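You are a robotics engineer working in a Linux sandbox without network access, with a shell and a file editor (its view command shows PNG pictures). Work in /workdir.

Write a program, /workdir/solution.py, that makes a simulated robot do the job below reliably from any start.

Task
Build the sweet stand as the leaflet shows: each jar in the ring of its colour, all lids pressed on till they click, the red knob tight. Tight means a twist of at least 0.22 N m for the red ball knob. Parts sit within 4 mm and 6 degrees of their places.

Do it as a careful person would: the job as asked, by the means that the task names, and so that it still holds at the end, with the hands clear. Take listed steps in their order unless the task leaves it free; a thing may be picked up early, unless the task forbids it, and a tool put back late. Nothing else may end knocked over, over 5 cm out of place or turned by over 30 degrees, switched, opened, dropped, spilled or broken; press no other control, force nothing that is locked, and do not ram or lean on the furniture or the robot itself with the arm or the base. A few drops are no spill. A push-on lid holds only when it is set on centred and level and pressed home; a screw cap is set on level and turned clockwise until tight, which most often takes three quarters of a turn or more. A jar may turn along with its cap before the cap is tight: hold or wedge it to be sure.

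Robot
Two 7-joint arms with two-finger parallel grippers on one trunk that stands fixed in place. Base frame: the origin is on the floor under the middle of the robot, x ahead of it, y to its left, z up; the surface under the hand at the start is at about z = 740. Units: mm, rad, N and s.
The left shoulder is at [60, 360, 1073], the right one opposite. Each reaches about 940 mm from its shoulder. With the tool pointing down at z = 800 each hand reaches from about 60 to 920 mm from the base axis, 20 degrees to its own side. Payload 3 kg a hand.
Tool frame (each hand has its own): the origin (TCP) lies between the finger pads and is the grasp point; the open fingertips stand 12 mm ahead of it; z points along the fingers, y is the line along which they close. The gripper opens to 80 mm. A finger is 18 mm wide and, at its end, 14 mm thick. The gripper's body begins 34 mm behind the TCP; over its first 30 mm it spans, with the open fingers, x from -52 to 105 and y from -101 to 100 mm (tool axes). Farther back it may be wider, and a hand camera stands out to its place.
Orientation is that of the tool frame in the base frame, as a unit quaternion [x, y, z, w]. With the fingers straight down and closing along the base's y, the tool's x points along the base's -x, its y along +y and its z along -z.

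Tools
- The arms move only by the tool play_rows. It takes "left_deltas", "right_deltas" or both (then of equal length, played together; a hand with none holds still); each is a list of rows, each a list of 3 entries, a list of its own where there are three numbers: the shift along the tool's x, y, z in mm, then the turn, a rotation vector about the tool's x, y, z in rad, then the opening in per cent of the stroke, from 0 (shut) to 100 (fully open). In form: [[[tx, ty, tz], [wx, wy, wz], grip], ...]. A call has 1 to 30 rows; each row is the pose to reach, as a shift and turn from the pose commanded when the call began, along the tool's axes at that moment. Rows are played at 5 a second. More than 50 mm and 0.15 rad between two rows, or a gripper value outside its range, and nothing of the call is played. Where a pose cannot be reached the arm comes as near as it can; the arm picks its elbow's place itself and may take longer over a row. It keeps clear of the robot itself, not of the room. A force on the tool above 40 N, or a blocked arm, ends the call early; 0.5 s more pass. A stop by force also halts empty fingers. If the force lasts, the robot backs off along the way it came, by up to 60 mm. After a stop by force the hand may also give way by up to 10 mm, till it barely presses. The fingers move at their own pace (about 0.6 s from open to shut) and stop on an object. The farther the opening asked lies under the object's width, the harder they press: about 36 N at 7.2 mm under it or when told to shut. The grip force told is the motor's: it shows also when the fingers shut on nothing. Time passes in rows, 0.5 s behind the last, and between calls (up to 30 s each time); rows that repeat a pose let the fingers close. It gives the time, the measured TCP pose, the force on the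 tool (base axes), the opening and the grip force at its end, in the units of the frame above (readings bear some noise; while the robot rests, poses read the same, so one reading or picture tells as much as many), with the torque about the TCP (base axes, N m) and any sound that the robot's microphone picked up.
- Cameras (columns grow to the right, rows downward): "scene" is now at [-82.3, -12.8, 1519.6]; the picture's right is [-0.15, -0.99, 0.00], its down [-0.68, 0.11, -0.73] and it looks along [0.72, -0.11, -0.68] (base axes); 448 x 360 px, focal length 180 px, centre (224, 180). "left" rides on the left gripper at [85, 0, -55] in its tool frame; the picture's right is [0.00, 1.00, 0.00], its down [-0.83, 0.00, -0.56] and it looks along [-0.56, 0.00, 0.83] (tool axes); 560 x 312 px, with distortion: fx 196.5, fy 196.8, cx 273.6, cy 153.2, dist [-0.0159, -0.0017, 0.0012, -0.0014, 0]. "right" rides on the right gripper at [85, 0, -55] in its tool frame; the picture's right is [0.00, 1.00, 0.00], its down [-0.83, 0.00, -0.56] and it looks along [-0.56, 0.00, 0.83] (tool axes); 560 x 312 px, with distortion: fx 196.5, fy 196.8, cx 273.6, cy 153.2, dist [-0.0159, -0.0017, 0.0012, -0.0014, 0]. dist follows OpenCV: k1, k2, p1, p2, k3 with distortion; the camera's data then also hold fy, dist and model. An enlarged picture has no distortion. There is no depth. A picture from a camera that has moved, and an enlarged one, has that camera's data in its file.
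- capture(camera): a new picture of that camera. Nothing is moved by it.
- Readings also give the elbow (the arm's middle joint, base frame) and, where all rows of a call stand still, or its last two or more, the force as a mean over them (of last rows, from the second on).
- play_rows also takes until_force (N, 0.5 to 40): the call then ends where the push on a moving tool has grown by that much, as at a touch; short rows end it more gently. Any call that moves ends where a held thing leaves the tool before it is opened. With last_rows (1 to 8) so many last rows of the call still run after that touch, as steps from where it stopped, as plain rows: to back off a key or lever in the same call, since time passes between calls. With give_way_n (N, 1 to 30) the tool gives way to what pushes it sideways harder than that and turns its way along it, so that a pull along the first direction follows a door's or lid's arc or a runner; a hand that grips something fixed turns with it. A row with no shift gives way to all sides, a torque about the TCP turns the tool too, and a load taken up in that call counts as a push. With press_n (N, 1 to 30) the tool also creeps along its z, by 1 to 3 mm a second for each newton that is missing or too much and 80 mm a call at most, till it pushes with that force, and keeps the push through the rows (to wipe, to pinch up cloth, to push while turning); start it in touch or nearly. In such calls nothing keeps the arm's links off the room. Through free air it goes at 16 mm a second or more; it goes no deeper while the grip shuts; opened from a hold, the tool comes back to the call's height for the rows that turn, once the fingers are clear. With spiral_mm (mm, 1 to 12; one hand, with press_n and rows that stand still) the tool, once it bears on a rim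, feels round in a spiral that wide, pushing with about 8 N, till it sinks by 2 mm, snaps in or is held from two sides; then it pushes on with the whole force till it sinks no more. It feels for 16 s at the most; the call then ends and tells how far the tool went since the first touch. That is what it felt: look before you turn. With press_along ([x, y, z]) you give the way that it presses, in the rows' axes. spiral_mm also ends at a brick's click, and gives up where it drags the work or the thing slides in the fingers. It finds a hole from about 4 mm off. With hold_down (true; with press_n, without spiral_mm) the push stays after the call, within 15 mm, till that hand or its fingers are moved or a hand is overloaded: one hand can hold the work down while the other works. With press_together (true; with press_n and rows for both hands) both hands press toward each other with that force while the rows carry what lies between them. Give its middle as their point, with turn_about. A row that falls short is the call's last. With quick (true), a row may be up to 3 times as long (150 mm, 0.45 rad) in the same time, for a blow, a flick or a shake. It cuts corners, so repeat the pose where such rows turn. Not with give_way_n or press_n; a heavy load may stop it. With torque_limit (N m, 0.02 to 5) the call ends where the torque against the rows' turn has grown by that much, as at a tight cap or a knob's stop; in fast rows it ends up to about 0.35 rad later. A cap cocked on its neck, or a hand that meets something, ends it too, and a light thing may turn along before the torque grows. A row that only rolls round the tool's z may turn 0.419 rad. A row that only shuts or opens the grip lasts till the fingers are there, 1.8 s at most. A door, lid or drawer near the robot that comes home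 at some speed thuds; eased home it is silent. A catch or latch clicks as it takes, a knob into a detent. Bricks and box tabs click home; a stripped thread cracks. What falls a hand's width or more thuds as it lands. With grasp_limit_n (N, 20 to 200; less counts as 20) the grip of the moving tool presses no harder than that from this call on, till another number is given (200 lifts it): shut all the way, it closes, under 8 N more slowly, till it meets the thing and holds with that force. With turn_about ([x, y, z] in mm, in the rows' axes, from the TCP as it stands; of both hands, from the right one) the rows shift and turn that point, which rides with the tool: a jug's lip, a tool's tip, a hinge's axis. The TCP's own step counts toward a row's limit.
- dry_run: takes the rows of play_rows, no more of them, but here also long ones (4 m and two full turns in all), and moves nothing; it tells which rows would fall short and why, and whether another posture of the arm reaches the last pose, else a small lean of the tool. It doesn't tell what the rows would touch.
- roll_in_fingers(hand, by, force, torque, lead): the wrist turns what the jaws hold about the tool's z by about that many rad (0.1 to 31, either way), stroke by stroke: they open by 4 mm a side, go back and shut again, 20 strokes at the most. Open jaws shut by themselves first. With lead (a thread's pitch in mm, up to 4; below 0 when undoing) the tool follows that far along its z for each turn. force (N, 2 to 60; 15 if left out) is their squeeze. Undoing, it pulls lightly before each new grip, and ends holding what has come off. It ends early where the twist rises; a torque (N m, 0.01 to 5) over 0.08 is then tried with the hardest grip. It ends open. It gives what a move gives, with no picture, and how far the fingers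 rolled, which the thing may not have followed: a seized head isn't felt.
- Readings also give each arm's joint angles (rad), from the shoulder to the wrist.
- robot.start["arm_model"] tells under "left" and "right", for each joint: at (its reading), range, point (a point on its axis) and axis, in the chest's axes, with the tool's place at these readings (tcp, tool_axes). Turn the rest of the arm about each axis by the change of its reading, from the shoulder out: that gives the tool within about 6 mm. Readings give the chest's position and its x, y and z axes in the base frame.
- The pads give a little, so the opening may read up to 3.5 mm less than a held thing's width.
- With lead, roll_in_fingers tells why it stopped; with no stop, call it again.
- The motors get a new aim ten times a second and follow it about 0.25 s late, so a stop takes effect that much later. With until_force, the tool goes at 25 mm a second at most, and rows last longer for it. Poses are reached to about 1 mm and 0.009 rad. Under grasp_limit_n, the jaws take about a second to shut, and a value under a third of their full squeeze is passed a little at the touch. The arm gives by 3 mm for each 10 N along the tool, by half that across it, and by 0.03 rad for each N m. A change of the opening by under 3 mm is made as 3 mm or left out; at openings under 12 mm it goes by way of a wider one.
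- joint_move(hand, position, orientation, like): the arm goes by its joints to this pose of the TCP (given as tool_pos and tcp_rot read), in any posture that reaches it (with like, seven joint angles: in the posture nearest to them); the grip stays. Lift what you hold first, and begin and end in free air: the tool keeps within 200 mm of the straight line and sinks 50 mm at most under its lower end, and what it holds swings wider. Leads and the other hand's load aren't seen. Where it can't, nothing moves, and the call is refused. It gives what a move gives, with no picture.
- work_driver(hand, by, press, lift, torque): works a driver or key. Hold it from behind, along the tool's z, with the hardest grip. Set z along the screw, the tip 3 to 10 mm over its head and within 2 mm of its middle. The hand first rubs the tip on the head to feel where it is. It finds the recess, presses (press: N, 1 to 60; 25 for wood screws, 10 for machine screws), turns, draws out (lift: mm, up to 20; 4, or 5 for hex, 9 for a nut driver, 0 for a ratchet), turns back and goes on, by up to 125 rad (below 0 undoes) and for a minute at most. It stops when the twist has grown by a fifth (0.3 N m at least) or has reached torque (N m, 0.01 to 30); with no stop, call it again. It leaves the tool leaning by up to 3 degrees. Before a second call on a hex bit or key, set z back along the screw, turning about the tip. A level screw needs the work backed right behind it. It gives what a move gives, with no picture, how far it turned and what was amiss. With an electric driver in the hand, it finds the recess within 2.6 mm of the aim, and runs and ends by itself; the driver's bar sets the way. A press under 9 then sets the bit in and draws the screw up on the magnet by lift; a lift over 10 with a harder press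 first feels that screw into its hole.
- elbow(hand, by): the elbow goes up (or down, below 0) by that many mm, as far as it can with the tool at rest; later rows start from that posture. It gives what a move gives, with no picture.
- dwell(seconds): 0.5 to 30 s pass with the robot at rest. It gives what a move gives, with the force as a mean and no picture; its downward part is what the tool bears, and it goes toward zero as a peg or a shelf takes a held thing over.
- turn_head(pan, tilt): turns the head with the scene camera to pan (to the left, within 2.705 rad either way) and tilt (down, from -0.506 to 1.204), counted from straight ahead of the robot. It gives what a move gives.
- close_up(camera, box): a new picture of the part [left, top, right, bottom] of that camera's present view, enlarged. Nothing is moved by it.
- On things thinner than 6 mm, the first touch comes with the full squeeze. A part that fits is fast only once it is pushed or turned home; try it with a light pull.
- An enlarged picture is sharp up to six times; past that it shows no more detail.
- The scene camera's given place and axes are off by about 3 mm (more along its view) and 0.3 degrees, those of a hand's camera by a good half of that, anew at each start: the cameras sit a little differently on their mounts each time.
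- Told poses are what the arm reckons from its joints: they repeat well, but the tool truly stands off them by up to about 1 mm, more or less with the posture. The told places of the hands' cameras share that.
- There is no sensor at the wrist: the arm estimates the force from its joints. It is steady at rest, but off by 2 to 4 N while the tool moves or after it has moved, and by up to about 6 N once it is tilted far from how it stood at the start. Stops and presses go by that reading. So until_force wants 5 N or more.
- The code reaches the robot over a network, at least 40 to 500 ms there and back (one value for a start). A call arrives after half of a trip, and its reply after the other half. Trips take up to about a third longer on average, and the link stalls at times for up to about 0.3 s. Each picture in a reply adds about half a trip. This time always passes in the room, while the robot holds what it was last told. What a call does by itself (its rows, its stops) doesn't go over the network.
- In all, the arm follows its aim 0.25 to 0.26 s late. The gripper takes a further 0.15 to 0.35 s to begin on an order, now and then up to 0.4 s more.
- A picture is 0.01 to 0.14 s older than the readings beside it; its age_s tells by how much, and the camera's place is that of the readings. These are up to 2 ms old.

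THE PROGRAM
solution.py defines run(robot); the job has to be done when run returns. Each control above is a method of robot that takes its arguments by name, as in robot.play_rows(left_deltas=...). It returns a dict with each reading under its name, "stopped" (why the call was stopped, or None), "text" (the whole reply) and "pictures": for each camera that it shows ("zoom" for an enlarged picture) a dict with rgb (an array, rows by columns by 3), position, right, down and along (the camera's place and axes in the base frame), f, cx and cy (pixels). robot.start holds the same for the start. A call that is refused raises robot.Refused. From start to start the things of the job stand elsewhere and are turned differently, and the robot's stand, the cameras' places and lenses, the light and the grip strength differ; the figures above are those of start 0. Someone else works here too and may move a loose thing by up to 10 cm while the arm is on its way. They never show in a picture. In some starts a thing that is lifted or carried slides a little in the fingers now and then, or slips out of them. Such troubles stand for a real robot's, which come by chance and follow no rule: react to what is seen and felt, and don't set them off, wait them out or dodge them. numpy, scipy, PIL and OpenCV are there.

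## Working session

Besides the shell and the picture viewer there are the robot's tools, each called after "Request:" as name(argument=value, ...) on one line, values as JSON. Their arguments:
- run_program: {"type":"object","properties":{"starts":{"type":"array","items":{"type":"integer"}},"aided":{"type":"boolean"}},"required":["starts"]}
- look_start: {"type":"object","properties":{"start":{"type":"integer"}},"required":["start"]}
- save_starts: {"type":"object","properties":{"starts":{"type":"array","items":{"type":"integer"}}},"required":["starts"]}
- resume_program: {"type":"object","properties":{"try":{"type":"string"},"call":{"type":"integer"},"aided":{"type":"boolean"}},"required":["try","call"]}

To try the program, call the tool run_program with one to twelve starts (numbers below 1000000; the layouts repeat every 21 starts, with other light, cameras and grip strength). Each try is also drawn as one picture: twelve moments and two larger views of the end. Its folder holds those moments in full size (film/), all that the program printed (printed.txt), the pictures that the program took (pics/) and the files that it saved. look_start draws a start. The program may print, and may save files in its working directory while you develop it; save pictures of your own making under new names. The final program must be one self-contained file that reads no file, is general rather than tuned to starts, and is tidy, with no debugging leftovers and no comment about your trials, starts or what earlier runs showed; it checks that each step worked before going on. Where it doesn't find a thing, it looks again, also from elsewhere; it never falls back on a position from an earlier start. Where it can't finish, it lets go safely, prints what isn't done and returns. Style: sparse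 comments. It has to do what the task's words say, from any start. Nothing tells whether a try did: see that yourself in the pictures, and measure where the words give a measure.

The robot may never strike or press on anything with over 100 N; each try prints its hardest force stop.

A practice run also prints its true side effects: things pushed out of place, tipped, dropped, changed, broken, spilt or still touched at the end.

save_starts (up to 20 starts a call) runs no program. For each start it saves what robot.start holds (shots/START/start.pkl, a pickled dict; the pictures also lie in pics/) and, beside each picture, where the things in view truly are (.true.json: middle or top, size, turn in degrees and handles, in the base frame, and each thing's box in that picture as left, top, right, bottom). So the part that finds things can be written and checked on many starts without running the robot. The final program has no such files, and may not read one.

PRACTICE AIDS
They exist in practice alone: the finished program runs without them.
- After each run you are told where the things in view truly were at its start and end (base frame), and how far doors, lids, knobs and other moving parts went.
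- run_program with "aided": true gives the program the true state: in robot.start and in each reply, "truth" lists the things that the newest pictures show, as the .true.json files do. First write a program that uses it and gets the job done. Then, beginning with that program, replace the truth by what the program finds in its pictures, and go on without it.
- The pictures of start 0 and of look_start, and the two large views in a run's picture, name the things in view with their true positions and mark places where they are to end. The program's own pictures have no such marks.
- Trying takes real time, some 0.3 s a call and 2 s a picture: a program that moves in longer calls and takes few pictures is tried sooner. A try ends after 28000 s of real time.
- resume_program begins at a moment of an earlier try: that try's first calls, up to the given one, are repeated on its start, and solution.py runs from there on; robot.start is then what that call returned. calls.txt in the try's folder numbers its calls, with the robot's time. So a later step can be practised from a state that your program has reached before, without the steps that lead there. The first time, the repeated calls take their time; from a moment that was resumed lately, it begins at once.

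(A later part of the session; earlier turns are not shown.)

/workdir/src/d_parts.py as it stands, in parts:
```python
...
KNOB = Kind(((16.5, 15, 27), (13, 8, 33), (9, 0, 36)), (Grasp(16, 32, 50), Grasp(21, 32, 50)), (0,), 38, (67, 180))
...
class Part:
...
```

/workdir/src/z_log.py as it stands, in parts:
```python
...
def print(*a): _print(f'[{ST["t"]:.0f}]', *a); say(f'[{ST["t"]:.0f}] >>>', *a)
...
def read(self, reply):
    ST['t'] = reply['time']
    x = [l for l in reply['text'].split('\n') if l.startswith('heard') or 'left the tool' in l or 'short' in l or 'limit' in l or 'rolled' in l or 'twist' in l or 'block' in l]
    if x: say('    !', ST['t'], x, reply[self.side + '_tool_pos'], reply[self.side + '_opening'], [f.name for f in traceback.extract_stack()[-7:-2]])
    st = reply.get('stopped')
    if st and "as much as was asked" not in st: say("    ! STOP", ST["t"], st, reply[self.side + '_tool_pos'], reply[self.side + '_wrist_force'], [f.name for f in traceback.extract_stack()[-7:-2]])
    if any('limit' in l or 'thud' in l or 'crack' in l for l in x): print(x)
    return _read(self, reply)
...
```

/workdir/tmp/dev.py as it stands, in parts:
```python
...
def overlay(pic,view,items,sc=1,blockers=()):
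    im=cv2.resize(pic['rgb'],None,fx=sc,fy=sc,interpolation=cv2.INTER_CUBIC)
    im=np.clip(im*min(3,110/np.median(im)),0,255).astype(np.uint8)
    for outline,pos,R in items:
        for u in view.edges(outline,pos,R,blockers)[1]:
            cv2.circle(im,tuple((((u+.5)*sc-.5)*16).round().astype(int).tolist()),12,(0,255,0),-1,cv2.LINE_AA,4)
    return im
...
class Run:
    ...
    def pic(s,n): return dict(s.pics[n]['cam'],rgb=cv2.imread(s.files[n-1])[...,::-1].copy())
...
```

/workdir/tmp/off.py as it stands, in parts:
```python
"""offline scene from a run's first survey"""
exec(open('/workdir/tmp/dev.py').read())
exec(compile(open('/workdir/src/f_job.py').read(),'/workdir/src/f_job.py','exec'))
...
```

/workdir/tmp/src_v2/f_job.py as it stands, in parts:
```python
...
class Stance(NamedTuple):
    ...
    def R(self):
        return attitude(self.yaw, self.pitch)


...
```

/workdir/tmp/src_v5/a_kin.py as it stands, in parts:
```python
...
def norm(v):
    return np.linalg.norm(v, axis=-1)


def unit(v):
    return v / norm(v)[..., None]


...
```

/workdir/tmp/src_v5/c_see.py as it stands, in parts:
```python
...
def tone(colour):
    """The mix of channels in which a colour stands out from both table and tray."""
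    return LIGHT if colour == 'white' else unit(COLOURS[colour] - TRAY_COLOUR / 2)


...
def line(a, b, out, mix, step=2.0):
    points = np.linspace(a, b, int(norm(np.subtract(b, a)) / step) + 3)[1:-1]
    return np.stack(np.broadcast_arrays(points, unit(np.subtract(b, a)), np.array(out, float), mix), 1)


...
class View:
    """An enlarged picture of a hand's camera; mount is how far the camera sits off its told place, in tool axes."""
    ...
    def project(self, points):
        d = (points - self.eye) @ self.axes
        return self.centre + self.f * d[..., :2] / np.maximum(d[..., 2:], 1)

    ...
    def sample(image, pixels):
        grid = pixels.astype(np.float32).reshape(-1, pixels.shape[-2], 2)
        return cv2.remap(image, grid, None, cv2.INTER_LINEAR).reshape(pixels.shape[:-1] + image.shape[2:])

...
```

Request:
run_program(starts=[72,67,83,81], aided=true)

```text
start 72: the program ran to its end; ended at 2149 s after 1153 calls; force stops 0; side effects: none; picture: runs/028_start72/film.png
truly, at the start (base frame, mm): sweet stand base middle [763.0, -138.0, 874.0], turned -87.0 degrees; red sweet jar middle [719.0, 218.0, 781.0], turned 107.0 degrees; yellow sweet jar middle [629.0, 110.0, 781.0], turned 92.0 degrees; green sweet jar middle [719.0, 66.0, 781.0], turned 13.0 degrees; blue sweet jar middle [609.0, 294.0, 781.0], turned 12.0 degrees; orange sweet jar middle [585.0, -129.0, 777.0], turned -100.0 degrees; pink sweet jar middle [719.0, 142.0, 781.0], turned -175.0 degrees; purple sweet jar middle [609.0, 218.0, 781.0], turned -112.0 degrees; white sweet jar middle [719.0, 294.0, 781.0], turned 175.0 degrees; long spacer sleeve middle [829.0, 293.0, 806.0], turned 0.0 degrees; short spacer sleeve middle [825.0, 90.0, 774.0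], turned 0.0 degrees; upper tier middle [788.0, -500.0, 764.0], turned -85.0 degrees; jar lid middle [593.0, -345.0, 758.0], turned 5.0 degrees; jar lid middle [672.0, -338.0, 758.0], turned 5.0 degrees; jar lid middle [753.0, -349.0, 758.0], turned -107.0 degrees; jar lid middle [832.0, -325.0, 758.0], turned 5.0 degrees
truly, at the end (base frame, mm): sweet stand base middle [763.0, -138.0, 874.0], turned -87.0 degrees; red sweet jar middle [688.0, -142.0, 813.0], turned 72.0 degrees; yellow sweet jar middle [744.0, -210.0, 813.0], turned 77.0 degrees; green sweet jar middle [828.0, -178.0, 814.0], turned 52.0 degrees; blue sweet jar middle [822.0, -89.0, 813.0], turned -88.0 degrees; orange sweet jar middle [736.0, -66.0, 813.0], turned -55.0 degrees; pink sweet jar middle [719.0, 141.0, 781.0], turned -175.0 degrees; purple sweet jar middle [609.0, 218.0, 781.0], turned -112.0 degrees; white sweet jar middle [719.0, 293.0, 781.0], turned 175.0 degrees; long spacer sleeve middle [763.0, -138.0, 838.0], turned -50.0 degrees; short spacer sleeve middle [762.0, -137.0, 971.0], turned -25.0 degrees; upper tier middle [763.0, -138.0, 921.0], turned -87.0 degrees; jar lid middle [593.0, -345.0, 758.0], turned 5.0 degrees; jar lid middle [822.0, -89.0, 856.0], turned -145.0 degrees; jar lid middle [744.0, -210.0, 856.0], turned -101.0 degrees; jar lid middle [828.0, -178.0, 856.0], turned 29.0 degrees
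[63] setback: the green jar slipped out
[561] setback: the long sleeve slipped out
[752] setback: the upper tier slipped out
[901] setback: the short sleeve slipped out
[1075] ['heard: thud']
[1077] setback: the knob slipped out
[1182] setback: the knob is not where it was
[1672] setback: no way to fetch the knob
[1726] setback: no way to fetch the knob
[1975] setback: no way to fetch the knob
[2149] setback: no way to fetch the knob
[2149] Not done: the knob is not on the rod; the knob is not tight; the purple jar is not in its ring; the white jar is not in its ring; the pink jar is not in its ring; the purple jar is not closed; the white jar is not closed; the pink jar is not closed
[2149] cpu 302

start 67: the program ran to its end; ended at 2907 s after 1439 calls; force stops 0; side effects: none; picture: runs/028_start67/film.png
truly, at the start (base frame, mm): sweet stand base middle [767.0, -153.0, 874.0], turned -90.0 degrees; red sweet jar middle [730.0, 197.0, 781.0], turned 109.0 degrees; yellow sweet jar middle [623.0, 118.0, 781.0], turned 28.0 degrees; green sweet jar middle [827.0, 188.0, 781.0], turned 58.0 degrees; blue sweet jar middle [618.0, 270.0, 781.0], turned 14.0 degrees; orange sweet jar middle [625.0, 42.0, 781.0], turned 90.0 degrees; pink sweet jar middle [746.0, 63.0, 781.0], turned -73.0 degrees; purple sweet jar middle [620.0, 194.0, 781.0], turned -111.0 degrees; white sweet jar middle [728.0, 273.0, 781.0], turned 177.0 degrees; long spacer sleeve middle [838.0, 277.0, 806.0], turned 2.0 degrees; short spacer sleeve middle [843.0, 125.0, 774.0], turned 2.0 degrees; upper tier middle [771.0, -507.0, 764.0], turned -88.0 degrees; jar lid middle [583.0, -343.0, 758.0], turned 2.0 degrees; jar lid middle [663.0, -340.0, 758.0], turned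 2.0 degrees; jar lid middle [743.0, -337.0, 758.0], turned 2.0 degrees; jar lid middle [823.0, -334.0, 758.0], turned 2.0 degrees
truly, at the end (base frame, mm): sweet stand base middle [768.0, -154.0, 874.0], turned -90.0 degrees; red sweet jar middle [692.0, -155.0, 813.0], turned 102.0 degrees; yellow sweet jar middle [745.0, -225.0, 813.0], turned -12.0 degrees; green sweet jar middle [830.0, -197.0, 814.0], turned 88.0 degrees; blue sweet jar middle [830.0, -108.0, 814.0], turned -116.0 degrees; orange sweet jar middle [745.0, -81.0, 813.0], turned 120.0 degrees; pink sweet jar middle [746.0, 63.0, 781.0], turned -73.0 degrees; purple sweet jar middle [620.0, 194.0, 781.0], turned -111.0 degrees; white sweet jar middle [728.0, 273.0, 781.0], turned 177.0 degrees; long spacer sleeve middle [768.0, -153.0, 838.0], turned -52.0 degrees; short spacer sleeve middle [768.0, -153.0, 971.0], turned 62.0 degrees; upper tier middle [768.0, -153.0, 921.0], turned -4.0 degrees; jar lid middle [583.0, -343.0, 758.0], turned 2.0 degrees; jar lid middle [830.0, -108.0, 856.0], turned -43.0 degrees; jar lid middle [745.0, -225.0, 856.0], turned -9.0 degrees; jar lid middle [830.0, -197.0, 856.0], turned 32.0 degrees
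[101] setback: the green jar is not where it was
[429] setback: the lid slipped out
[594] ['heard: thud']
[596] setback: the lid slipped out
[831] setback: the upper tier slipped out
[922] setback: the upper tier slipped out
[1084] ['heard: thud']
[1086] setback: the short sleeve slipped out
[1283] setback: the knob slipped out
[1479] setback: the knob is not where it was
[1750] setback: the knob is not where it was
[2282] setback: no way to fetch the knob
[2545] setback: the knob slipped out
[2907] setback: no way to fetch the knob
[2907] Not done: the knob is not on the rod; the knob is not tight; the purple jar is not in its ring; the white jar is not in its ring; the pink jar is not in its ring; the purple jar is not closed; the white jar is not closed; the pink jar is not closed
[2907] cpu 375

start 83: the program ran to its end; ended at 1483 s after 840 calls; force stops 0; side effects: none; picture: runs/028_start83/film.png
truly, at the start (base frame, mm): sweet stand base middle [786.0, -209.0, 874.0], turned -92.0 degrees; red sweet jar middle [783.0, 147.0, 781.0], turned 10.0 degrees; yellow sweet jar middle [656.0, 69.0, 781.0], turned 26.0 degrees; green sweet jar middle [766.0, -7.0, 781.0], turned 13.0 degrees; blue sweet jar middle [637.0, 174.0, 781.0], turned 76.0 degrees; orange sweet jar middle [656.0, -7.0, 781.0], turned 88.0 degrees; pink sweet jar middle [766.0, 69.0, 781.0], turned -175.0 degrees; purple sweet jar middle [870.0, 156.0, 781.0], turned -146.0 degrees; white sweet jar middle [767.0, 221.0, 781.0], turned 175.0 degrees; long spacer sleeve middle [876.0, 221.0, 806.0], turned 0.0 degrees; short spacer sleeve middle [696.0, 156.0, 774.0], turned 155.0 degrees; upper tier middle [822.0, -569.0, 764.0], turned -88.0 degrees;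 jar lid middle [634.0, -404.0, 758.0], turned 2.0 degrees; jar lid middle [621.0, -287.0, 754.0], turned 164.0 degrees; jar lid middle [798.0, -430.0, 758.0], turned 54.0 degrees; jar lid middle [880.0, -415.0, 758.0], turned 32.0 degrees
truly, at the end (base frame, mm): sweet stand base middle [786.0, -209.0, 874.0], turned -92.0 degrees; red sweet jar middle [711.0, -206.0, 813.0], turned -20.0 degrees; yellow sweet jar middle [761.0, -281.0, 813.0], turned 5.0 degrees; green sweet jar middle [847.0, -255.0, 813.0], turned 48.0 degrees; blue sweet jar middle [849.0, -166.0, 813.0], turned -9.0 degrees; orange sweet jar middle [766.0, -137.0, 813.0], turned 28.0 degrees; pink sweet jar middle [759.0, -253.0, 943.0], turned -164.0 degrees; purple sweet jar middle [838.0, -211.0, 943.0], turned -172.0 degrees; white sweet jar middle [761.0, -165.0, 943.0], turned 81.0 degrees; long spacer sleeve middle [786.0, -209.0, 838.0], turned -50.0 degrees; short spacer sleeve middle [786.0, -209.0, 971.0], turned 120.0 degrees; upper tier middle [785.0, -209.0, 921.0], turned -92.0 degrees; jar lid middle [761.0, -165.0, 986.0], turned -47.0 degrees; jar lid middle [759.0, -253.0, 986.0], turned 179.0 degrees; jar lid middle [761.0, -281.0, 856.0], turned 109.0 degrees; jar lid middle [847.0, -255.0, 856.0], turned 122.0 degrees
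[120] setback: the red jar slipped out
[293] ['heard: thud']
[295] setback: the knob slipped out
[404] setback: the blue jar slipped out
[538] setback: the lid slipped out
[666] ['heard: thud']
[668] setback: the lid slipped out
[1483] The stand is built.
[1483] cpu 144

start 81: the program ran to its end; ended at 1768 s after 921 calls; force stops 0; side effects: none; picture: runs/028_start81/film.png
truly, at the start (base frame, mm): sweet stand base middle [758.0, -164.0, 874.0], turned -89.0 degrees; red sweet jar middle [715.0, 188.0, 781.0], turned 108.0 degrees; yellow sweet jar middle [605.0, 112.0, 781.0], turned 26.0 degrees; green sweet jar middle [715.0, 36.0, 781.0], turned 13.0 degrees; blue sweet jar middle [605.0, 264.0, 781.0], turned 12.0 degrees; orange sweet jar middle [550.0, -224.0, 777.0], turned -79.0 degrees; pink sweet jar middle [715.0, 112.0, 781.0], turned -175.0 degrees; purple sweet jar middle [605.0, 188.0, 781.0], turned -112.0 degrees; white sweet jar middle [715.0, 264.0, 781.0], turned 176.0 degrees; long spacer sleeve middle [825.0, 264.0, 806.0], turned 0.0 degrees; short spacer sleeve middle [810.0, 184.0, 774.0], turned 68.0 degrees; upper tier middle [760.0, -508.0, 764.0], turned -90.0 degrees; jar lid middle [577.0, -337.0, 758.0], turned 0.0 degrees; jar lid middle [657.0, -337.0, 758.0], turned 0.0 degrees; jar lid middle [737.0, -337.0, 758.0], turned 0.0 degrees; jar lid middle [817.0, -336.0, 758.0], turned 0.0 degrees
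truly, at the end (base frame, mm): sweet stand base middle [758.0, -164.0, 874.0], turned -89.0 degrees; red sweet jar middle [684.0, -166.0, 813.0], turned 82.0 degrees; yellow sweet jar middle [738.0, -237.0, 813.0], turned -9.0 degrees; green sweet jar middle [822.0, -207.0, 813.0], turned 48.0 degrees; blue sweet jar middle [819.0, -117.0, 813.0], turned -172.0 degrees; orange sweet jar middle [734.0, -92.0, 813.0], turned -118.0 degrees; pink sweet jar middle [715.0, 112.0, 781.0], turned -175.0 degrees; purple sweet jar middle [605.0, 188.0, 781.0], turned -112.0 degrees; white sweet jar middle [715.0, 264.0, 781.0], turned 176.0 degrees; long spacer sleeve middle [758.0, -165.0, 838.0], turned -48.0 degrees; short spacer sleeve middle [759.0, -164.0, 971.0], turned 27.0 degrees; upper tier middle [758.0, -163.0, 921.0], turned -89.0 degrees; jar lid middle [577.0, -337.0, 758.0], turned 0.0 degrees; jar lid middle [684.0, -166.0, 856.0], turned 0.0 degrees; jar lid middle [738.0, -237.0, 856.0], turned -9.0 degrees; jar lid middle [822.0, -207.0, 856.0], turned -34.0 degrees
[168] ['heard: thud']
[170] setback: the blue jar slipped out
[626] setback: the upper tier slipped out
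[899] ['heard: thud, thud']
[901] setback: the knob slipped out
[1083] setback: the knob is not where it was
[1296] setback: no way to fetch the knob
[1365] setback: no way to fetch the knob
[1495] setback: no way to fetch the knob
[1768] setback: no way to fetch the knob
[1768] Not done: the knob is not on the rod; the knob is not tight; the purple jar is not in its ring; the white jar is not in its ring; the pink jar is not in its ring; the purple jar is not closed; the white jar is not closed; the pink jar is not closed
[1768] cpu 285
```

```bash
cd /workdir; for s in 72 67 81; do echo "== $s"; sed -n '/INJECT drop knob/,$p' runs/028_start$s/log.txt | grep "INJECT\|search\|seek\|relay\|clear_way\|>>> \|STOP\|take\|locate\|survey" | grep -v "twist\|Not done\|False" | sed 's/np.float64//g; s/array//g; s/ cpu.*//; s/  */ /g' | cut -c1-150 | head -42; done
```

```text
== 72
[1073] INJECT drop knob left [815.8 237.2 831.7]
[1075] >>> ['heard: thud']
[1077] >>> setback: the knob slipped out
 [1115] survey ['knob']
 [1128] seek ('knob', ([816. , 237.2, 850. ]), '->', ([816.2, 236.6, 744.8]), 0, 0.95, 129)
 [1128] search ('knob', ([816.2, 236.6, 744. ]), 0, None)
 #156 locate knob share 0.94 moved [-0.3 0.6 0.2] tilt 0.0 
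 #157 locate knob share 0.85 moved [-0. 0.4 -0.2] tilt 0.0 
 [1159] take ('left', 'knob', 32.4)
 [1169] relay ('knob', 0, True, ([620.2, -40. , 740. ]))
 #159 locate knob share 0.97 moved [ 0.1 -0.7 0.2] tilt 0.0 
 #160 locate knob share 0.11 moved [-0.5 0.3 -0.1] tilt 0.0 
[1182] >>> setback: the knob is not where it was
 [1228] survey ['knob']
 [1235] seek ('knob', ([620.2, -40.8, 758. ]), '->', ([571.7, -13.1, 749.1]), 68, 0.62, 136)
 [1235] search ('knob', ([571.7, -13.1, 749.1]), 68, None)
 #173 locate knob share 0.54 moved [-2.6 1.5 -0.3] tilt 67.7 
 #174 locate knob share 0.39 moved [-1.4 0.3 -0.7] tilt 67.7 
 [1267] take ('right', 'knob', 31.2)
 [1284] seek ('knob', ([620. , -40.4, 758. ]), '->', ([614.6, -12.1, 748. ]), 68, 0.87, 150)
 [1284] search ('knob', ([614.6, -12.1, 748. ]), 68, None)
 [1284] relay ('knob', 0, True, ([614.6, -12.1, 748. ]))
 #179 locate knob share 0.85 moved [0.3 0.3 0.1] tilt 68.4 
 #180 locate knob share 0.81 moved [-0.3 -0.4 0. ] tilt 68.4 
 [1332] take ('right', 'knob', 31.5)
 [1350] seek ('knob', ([620.1, -39.6, 756.4]), '->', ([636.4, -41.4, 749.8]), 67, 0.81, 152)
 [1350] search ('knob', ([636.4, -41.4, 749.8]), 67, None)
 [1350] relay ('knob', 68, True, ([636.4, -41.4, 749.8]))
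 #185 locate knob share 0.90 moved [-0.5 0.7 -0.3] tilt 67.5 
 #186 locate knob share 0.88 moved [ 0.3 -0. -0.7] tilt 67.5 
 [1382] take ('right', 'knob', 31.5)
 [1397] seek ('knob', ([620. , -40.2, 758.1]), '->', ([636.3, -45.2, 752.7]), 66, 0.69, 151)
 [1397] search ('knob', ([636.3, -45.2, 752.7]), 66, None)
 [1397] relay ('knob', 0, True, ([636.3, -45.2, 752.7]))
 #191 locate knob share 0.90 moved [ 0.5 -0.1 0.1] tilt 65.8 
 #192 locate knob share 0.81 moved [-0.4 0.1 -0.5] tilt 65.8 
 [1428] take ('right', 'knob', 32.4)
 [1444] seek ('knob', ([619.9, -40.2, 758.1]), '->', ([634.7, -51.5, 748.6]), 66, 0.8, 152)
 [1444] search ('knob', ([634.7, -51.5, 748.6]), 66, None)
 [1444] relay ('knob', 0, True, ([634.7, -51.5, 748.6]))
 #197 locate knob share 0.83 moved [0.4 0.4 0.1] tilt 66.5 
 #198 locate knob share 0.88 moved [-0. -0.1 -0.5] tilt 66.5 
== 67
[1279] INJECT drop knob right [620.6 -60.7 811.8]
[1283] >>> setback: the knob slipped out
 [1327] survey ['knob']
 [1335] seek ('knob', ([620.5, -60.6, 829.8]), '->', ([632.8, -74.1, 752.7]), 66, 0.77, 158)
 [1335] search ('knob', ([632.8, -74.1, 752.7]), 66, None)
 #182 locate knob share 0.85 moved [-0.2 -1.4 0.1] tilt 66.1 
 #183 locate knob share 0.58 moved [ 0.1 -0.2 -0.2] tilt 66.1 
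 [1363] take ('left', 'knob', 32.2)
 [1393] seek ('knob', ([619.8, -60.2, 758. ]), '->', ([639.2, -49.5, 748.4]), 67, 0.81, 153)
 [1393] search ('knob', ([639.2, -49.5, 748.4]), 67, None)
 [1393] relay ('knob', 0, True, ([639.2, -49.5, 748.4]))
 #188 locate knob share 0.90 moved [ 0.9 0.4 -0.5] tilt 67.4 
 #189 locate knob share 0.83 moved [-0.2 0. 0.1] tilt 67.4 
 [1426] take ('right', 'knob', 31.6)
 [1443] seek ('knob', ([620.1, -60.3, 758. ]), '->', ([603.1, -49.7, 753. ]), 66, 0.75, 149)
 [1443] search ('knob', ([603.1, -49.7, 753. ]), 66, None)
 [1443] relay ('knob', 0, True, ([603.1, -49.7, 753. ]))
 #194 locate knob share 0.23 moved [ 1.5 -3.1 0.1] tilt 65.8 
[1479] >>> setback: the knob is not where it was
 [1518] survey ['knob']
 [1526] seek ('knob', ([617.5, -57.7, 760.4]), '->', ([638.6, -59.8, 753.2]), 67, 0.71, 150)
 [1526] search ('knob', ([638.6, -59.8, 753.2]), 67, None)
 #207 locate knob share 0.88 moved [0.8 0.3 0.2] tilt 67.0 
 #208 locate knob share 0.74 moved [-0.4 -0. -0.4] tilt 67.0 
 [1557] take ('right', 'knob', 31.9)
 [1578] seek ('knob', ([620.2, -59. , 758. ]), '->', ([635. , -70.9, 748.4]), 67, 0.79, 155)
 [1578] search ('knob', ([635. , -70.9, 748.4]), 67, None)
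 [1578] relay ('knob', 0, True, ([635. , -70.9, 748.4]))
 #213 locate knob share 0.83 moved [-1.1 -1.7 0.2] tilt 66.9 
 #214 locate knob share 0.90 moved [ 0.6 0.4 -0.2] tilt 66.9 
 [1606] take ('left', 'knob', 31.6)
 [1633] seek ('knob', ([620.3, -60. , 758. ]), '->', ([610.4, -41.6, 752.5]), 66, 0.74, 148)
 [1633] search ('knob', ([610.4, -41.6, 752.5]), 66, None)
 [1633] relay ('knob', 0, True, ([610.4, -41.6, 752.5]))
 #219 locate knob share 0.52 moved [-0.9 -1.6 -0. ] tilt 65.7 
 #220 locate knob share 0.45 moved [-0.1 0. -0.5] tilt 65.7 
 [1689] take ('left', 'knob', 32.2)
 [1716] seek ('knob', ([619.8, -60.2, 756.3]), '->', ([608. , -42.5, 753. ]), 67, 0.73, 148)
 [1716] search ('knob', ([608. , -42.5, 753. ]), 67, None)
 [1716] relay ('knob', 66, True, ([608. , -42.5, 753. ]))
 #225 locate knob share 0.24 moved [ 2. -6.7 0.3] tilt 66.7 
[1750] >>> setback: the knob is not where it was
== 81
[897] INJECT drop knob right [627. -81. 875.4]
[899] >>> ['heard: thud, thud']
[901] >>> setback: the knob slipped out
 [944] survey ['knob']
 [954] seek ('knob', ([627.1, -81.3, 893.1]), '->', ([ 551.4, -210. , 749.1]), 66, 0.47, 74)
 [968] seek ('knob', ([ 542., -226., 742.]), '->', ([ 526.6, -215. , 752.4]), 66, 0.71, 150)
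 [968] search ('knob', ([ 526.6, -215. , 752.4]), 66, None)
 #130 locate knob share 0.90 moved [-1.1 0.2 0.2] tilt 66.4 
 #131 locate knob share 0.78 moved [ 0.2 -0.2 -0.4] tilt 66.4 
 [996] take ('right', 'knob', 32.2)
 [1015] seek ('knob', ([600.3, -60.5, 758. ]), '->', ([600.8, -79.4, 748.4]), 65, 0.75, 157)
 [1015] search ('knob', ([600.8, -79.4, 748.4]), 65, None)
 [1015] relay ('knob', 0, True, ([600.8, -79.4, 748.4]))
 #136 locate knob share 0.97 moved [-0.1 -1. -0.4] tilt 65.5 
 #137 locate knob share 0.76 moved [ 0. 0.3 -1.2] tilt 65.5 
 [1044] take ('right', 'knob', 31.3)
 [1060] seek ('knob', ([600.1, -60.2, 758. ]), '->', ([583.5, -47.7, 753.1]), 68, 0.69, 148)
 [1060] search ('knob', ([583.5, -47.7, 753.1]), 68, None)
 [1060] relay ('knob', 0, True, ([583.5, -47.7, 753.1]))
 #142 locate knob share 0.32 moved [ 4.8 -1.8 0.2] tilt 67.8 
[1083] >>> setback: the knob is not where it was
 [1122] survey ['knob']
 [1130] seek ('knob', ([597.9, -56.2, 759.9]), '->', ([590.3, -40.9, 752.8]), 66, 0.72, 149)
 [1130] search ('knob', ([590.3, -40.9, 752.8]), 66, None)
 #155 locate knob share 0.58 moved [ 0.1 -0.6 -0.1] tilt 66.4 
 #156 locate knob share 0.48 moved [-0.3 0.1 -0.4] tilt 66.4 
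 [1185] take ('left', 'knob', 31.3)
 [1212] seek ('knob', ([600.4, -59.6, 756.3]), '->', ([584.1, -47.3, 753. ]), 66, 0.67, 150)
 [1212] search ('knob', ([584.1, -47.3, 753. ]), 66, None)
 [1212] relay ('knob', 66, True, ([584.1, -47.3, 753. ]))
 #161 locate knob share 0.66 moved [-0.4 0.3 -0.1] tilt 66.3 
 #162 locate knob share 0.50 moved [-0.2 0.1 -0.7] tilt 66.3 
 [1263] take ('left', 'knob', 31.9)
 [1289] seek ('knob', ([600.5, -59.7, 756.3]), '->', ([581.4, -51.6, 753.3]), 66, 0.7, 151)
 [1289] search ('knob', ([581.4, -51.6, 753.3]), 66, None)
 [1289] relay ('knob', 66, True, ([581.4, -51.6, 753.3]))
[1296] >>> setback: no way to fetch the knob
 [1351] survey ['knob']
 [1360] seek ('knob', ([595.8, -59.5, 760.6]), '->', ([581.3, -49.7, 752.9]), 66, 0.7, 150)
 [1360] search ('knob', ([581.3, -49.7, 752.9]), 66, None)
[1365] >>> setback: no way to fetch the knob
 [1418] survey ['knob']
```

```bash
cd /workdir; export OPENBLAS_NUM_THREADS=1; cat tmp/show.py | head -30; sed -n '/\[1350\] search/,/\[1444\] search/p' runs/028_start72/log.txt | sed 's/np.float64//g; s/array//g; s/ cpu.*//; s/  */ /g' | cut -c1-150 | grep -v None$ ; cat > tmp/d2.py <<'E'
exec(open('/workdir/tmp/dev.py').read())
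run=sys.argv[1]; r=Run(run); out=[]
for k in map(int,sys.argv[2:]):
    p=r.pic(k); v=View(p,r.pics[k]['mount']); ms=[m for m in r.matches if k in m['ns']]
    im=np.clip(p['rgb']*min(3,110/np.median(p['rgb'])),0,255).astype(np.uint8)
    if ms:
        m=max(ms,key=lambda m:m['out'][2]); part=Part('k',KNOB); im=overlay(p,v,[(part.outline,m['out'][0],m['out'][1])]); c=v.project(m['out'][0]+18*m['out'][1][:,2]); s=v.f*45/norm(v.eye-m['out'][0])
    else:
        red=cv2.GaussianBlur(v.tones@tone('red'),(0,0),8); c=np.array(np.unravel_index(red.argmax(),red.shape)[::-1]); s=v.f*45/240
    im=cv2.warpAffine(im,np.array([[160/s,0,160-c[0]*160/s],[0,160/s,160-c[1]*160/s]]),(320,320),flags=cv2.INTER_CUBIC); cv2.putText(im,str(k),(4,16),0,.6,(255,255,0),2); out.append(im)
out+= [0*out[0]]*(-len(out)%5)
cv2.imwrite('tmp/o.png',np.vstack([np.hstack(out[i:i+5]) for i in range(0,len(out),5)])[...,::-1])
E
python3 tmp/d2.py 028_start72 158 159 160 173 174 175 185 186 187 188 189 190 191 192 193
```

```text
import pickle,sys,cv2,numpy as np
def mont(ims,n,out,labels=None):
    ims=[np.ascontiguousarray(i) for i in ims]
    if labels:
        for i,l in zip(ims,labels): cv2.putText(i,str(l),(4,14),0,0.45,(0,255,0),1)
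    H=max(i.shape[0] for i in ims);W=max(i.shape[1] for i in ims)
    ims=[cv2.copyMakeBorder(i,0,H-i.shape[0],0,W-i.shape[1],0) for i in ims]
    while len(ims)%n: ims.append(np.zeros_like(ims[0]))
    cv2.imwrite(out,np.vstack([np.hstack(ims[i:i+n]) for i in range(0,len(ims),n)])[...,::-1])
if __name__=='__main__':
    ims=[];ls=[]
    for f in sys.argv[3:]:
        for k,d in enumerate(pickle.load(open(f'/workdir/runs/{f}/data.pkl','rb'))):
            if any(d['label'].startswith(a) for a in sys.argv[2].split(',')): ims.append(d['pic']['rgb'].copy()); ls.append(f'{f} {k} {d["label"]}')
    mont(ims,int(sys.argv[1]),'/workdir/tmp/m.png',ls)
 [1350] search ('knob', ([636.4, -41.4, 749.8]), 67, None)
 [1350] relay ('knob', 68, True, ([636.4, -41.4, 749.8]))
 [1358] plan ('knob', [620.0, -40.0, 740.0], (16, (0, -10), (0, -5)))
 [1358] plan ('knob', [636.0, -41.0, 750.0], (16, (10, -5), (-57, -165)))
 [1358] plan ('knob', [636.0, -41.0, 750.0], (16, (10, -5), (-57, 150)))
 #185 locate knob share 0.90 moved [-0.5 0.7 -0.3] tilt 67.5 
 #186 locate knob share 0.88 moved [ 0.3 -0. -0.7] tilt 67.5 
 [1382] take ('right', 'knob', 31.5)
 #187 check_hold knob share 0.76 moved [ 1.6 -1. -0.1] tilt 0.4 
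 [1387] sink 728 13.4 force [ 0.1 -1.3 -1. ]
 [1397] seek ('knob', ([620. , -40.2, 758.1]), '->', ([636.3, -45.2, 752.7]), 66, 0.69, 151)
 [1397] search ('knob', ([636.3, -45.2, 752.7]), 66, None)
 [1397] relay ('knob', 0, True, ([636.3, -45.2, 752.7]))
 [1404] plan ('knob', [620.0, -40.0, 740.0], (16, (0, -10), (0, -5)))
 [1404] plan ('knob', [636.0, -45.0, 753.0], (16, (10, -15), (-56, -165)))
 [1404] plan ('knob', [636.0, -45.0, 753.0], (16, (10, -15), (-56, 150)))
 #191 locate knob share 0.90 moved [ 0.5 -0.1 0.1] tilt 65.8 
 #192 locate knob share 0.81 moved [-0.4 0.1 -0.5] tilt 65.8 
 [1428] take ('right', 'knob', 32.4)
 #193 check_hold knob share 0.58 moved [-0.1 0. 0. ] tilt 0.6 
 #193 check_hold knob share 0.56 moved [ 0.4 -0.2 0.1] tilt 0.6 
 #193 check_hold knob share 0.27 moved [ 0.8 -0.4 0.2] tilt 0.6 
 #193 check_hold knob share 0.29 moved [ 0.7 -0.4 -0.1] tilt 0.6 
 #193 check_hold knob share 0.29 moved [ 0.9 -0.5 0.1] tilt 0.6 
 #193 check_hold knob share 0.16 moved [ 0.5 -0.3 -0.1] tilt 0.6 
 #193 check_hold knob share 0.12 moved [ 0.2 -0.1 -0. ] tilt 0.6 
 [1435] sink 728 8.3 force [ 0.1 -0.4 -0.3]
 [1444] seek ('knob', ([619.9, -40.2, 758.1]), '->', ([634.7, -51.5, 748.6]), 66, 0.8, 152)
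 [1444] search ('knob', ([634.7, -51.5, 748.6]), 66, None)
```

View /workdir/tmp/o.png

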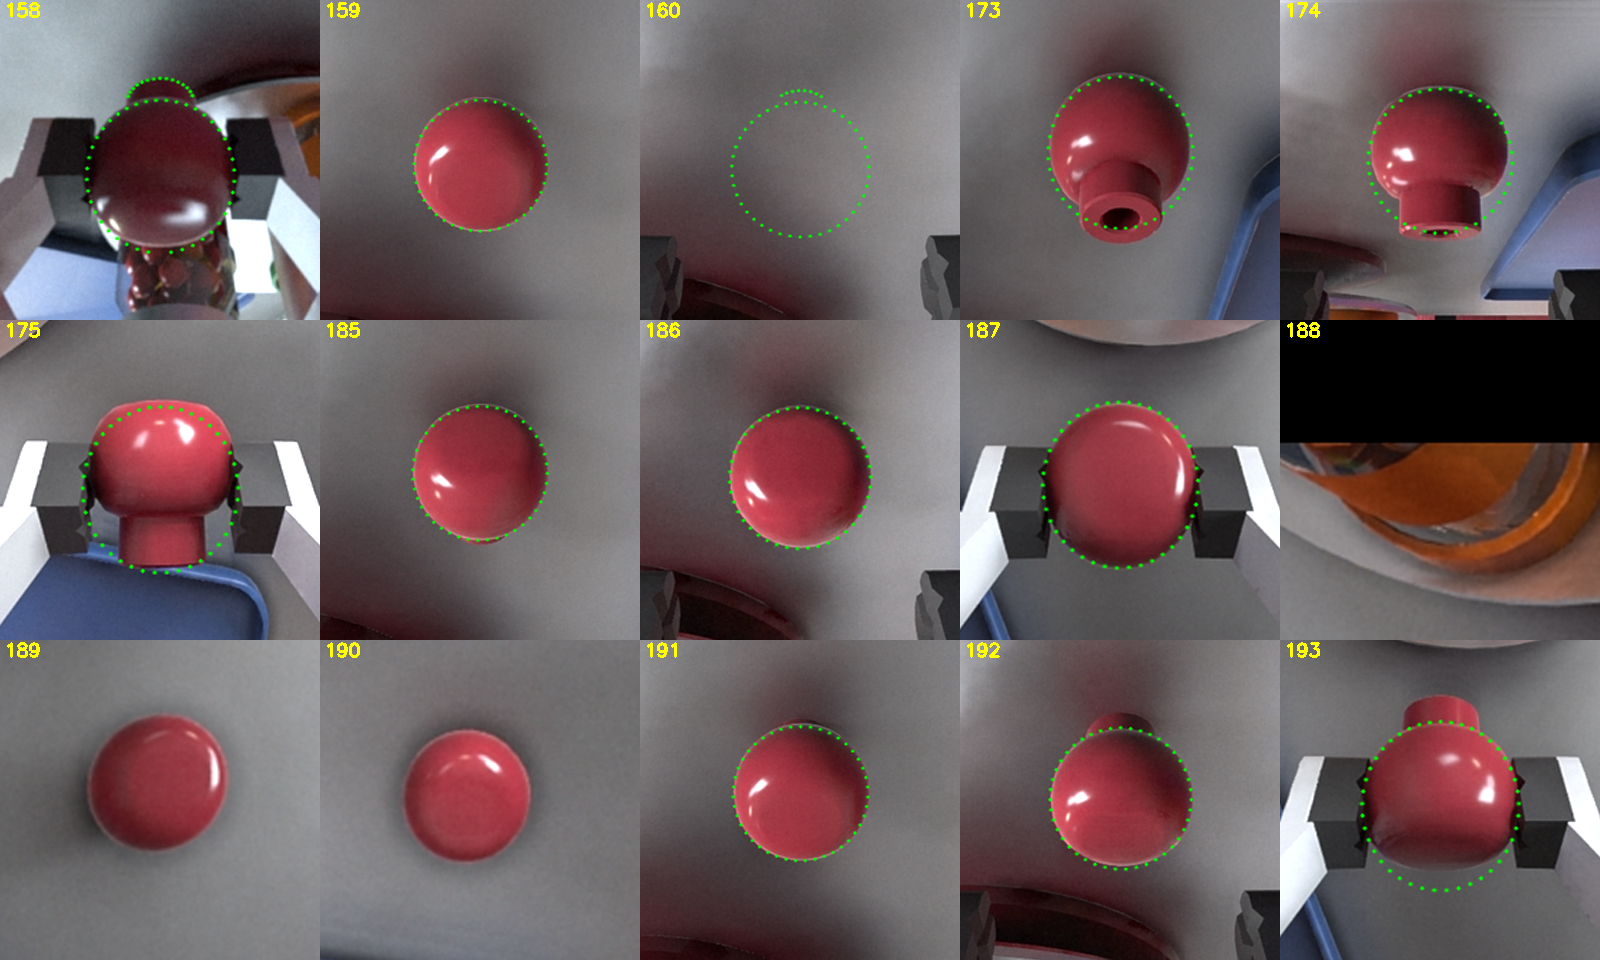

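```bash
cd /workdir; export OPENBLAS_NUM_THREADS=1; cat > tmp/d3.py <<'E'
exec(open('/workdir/tmp/dev.py').read())
r=Run('028_start72'); out=[]
for k in (175,193):
    p=r.pic(k); v=View(p,r.pics[k]['mount']); m=max([m for m in r.matches if k in m['ns']],key=lambda m:m['out'][2])
    c=m['out'][0]+21*m['out'][1][:,2]; s=unit(v.eye-c); a=v.R[:,1]; a=unit(a-a@s*s); b=np.cross(s,a); print(norm(v.eye-c), r.pics[k]['opening'])
    u,w=np.meshgrid(np.arange(-24,24,1/15),np.arange(26,-26,-1/15))
    im=View.sample(p['rgb'],v.project(c+u[...,None]*a+w[...,None]*b)).copy()
    for t in range(-20,25,5):
        cv2.line(im,((t+24)*15,0),((t+24)*15,780),(0,255,0),1); cv2.line(im,(0,(26-t)*15),(720,(26-t)*15),(0,255,0),1); cv2.putText(im,str(t),(0,(26-t)*15),0,.5,(255,255,0)); cv2.putText(im,str(t),((t+24)*15,12),0,.5,(255,255,0))
    out.append(im)
cv2.imwrite('tmp/o.png',np.hstack(out)[...,::-1])
E
python3 tmp/d3.py
```

```text
100.14192197568913 31.2
99.48445990514712 32.4
```

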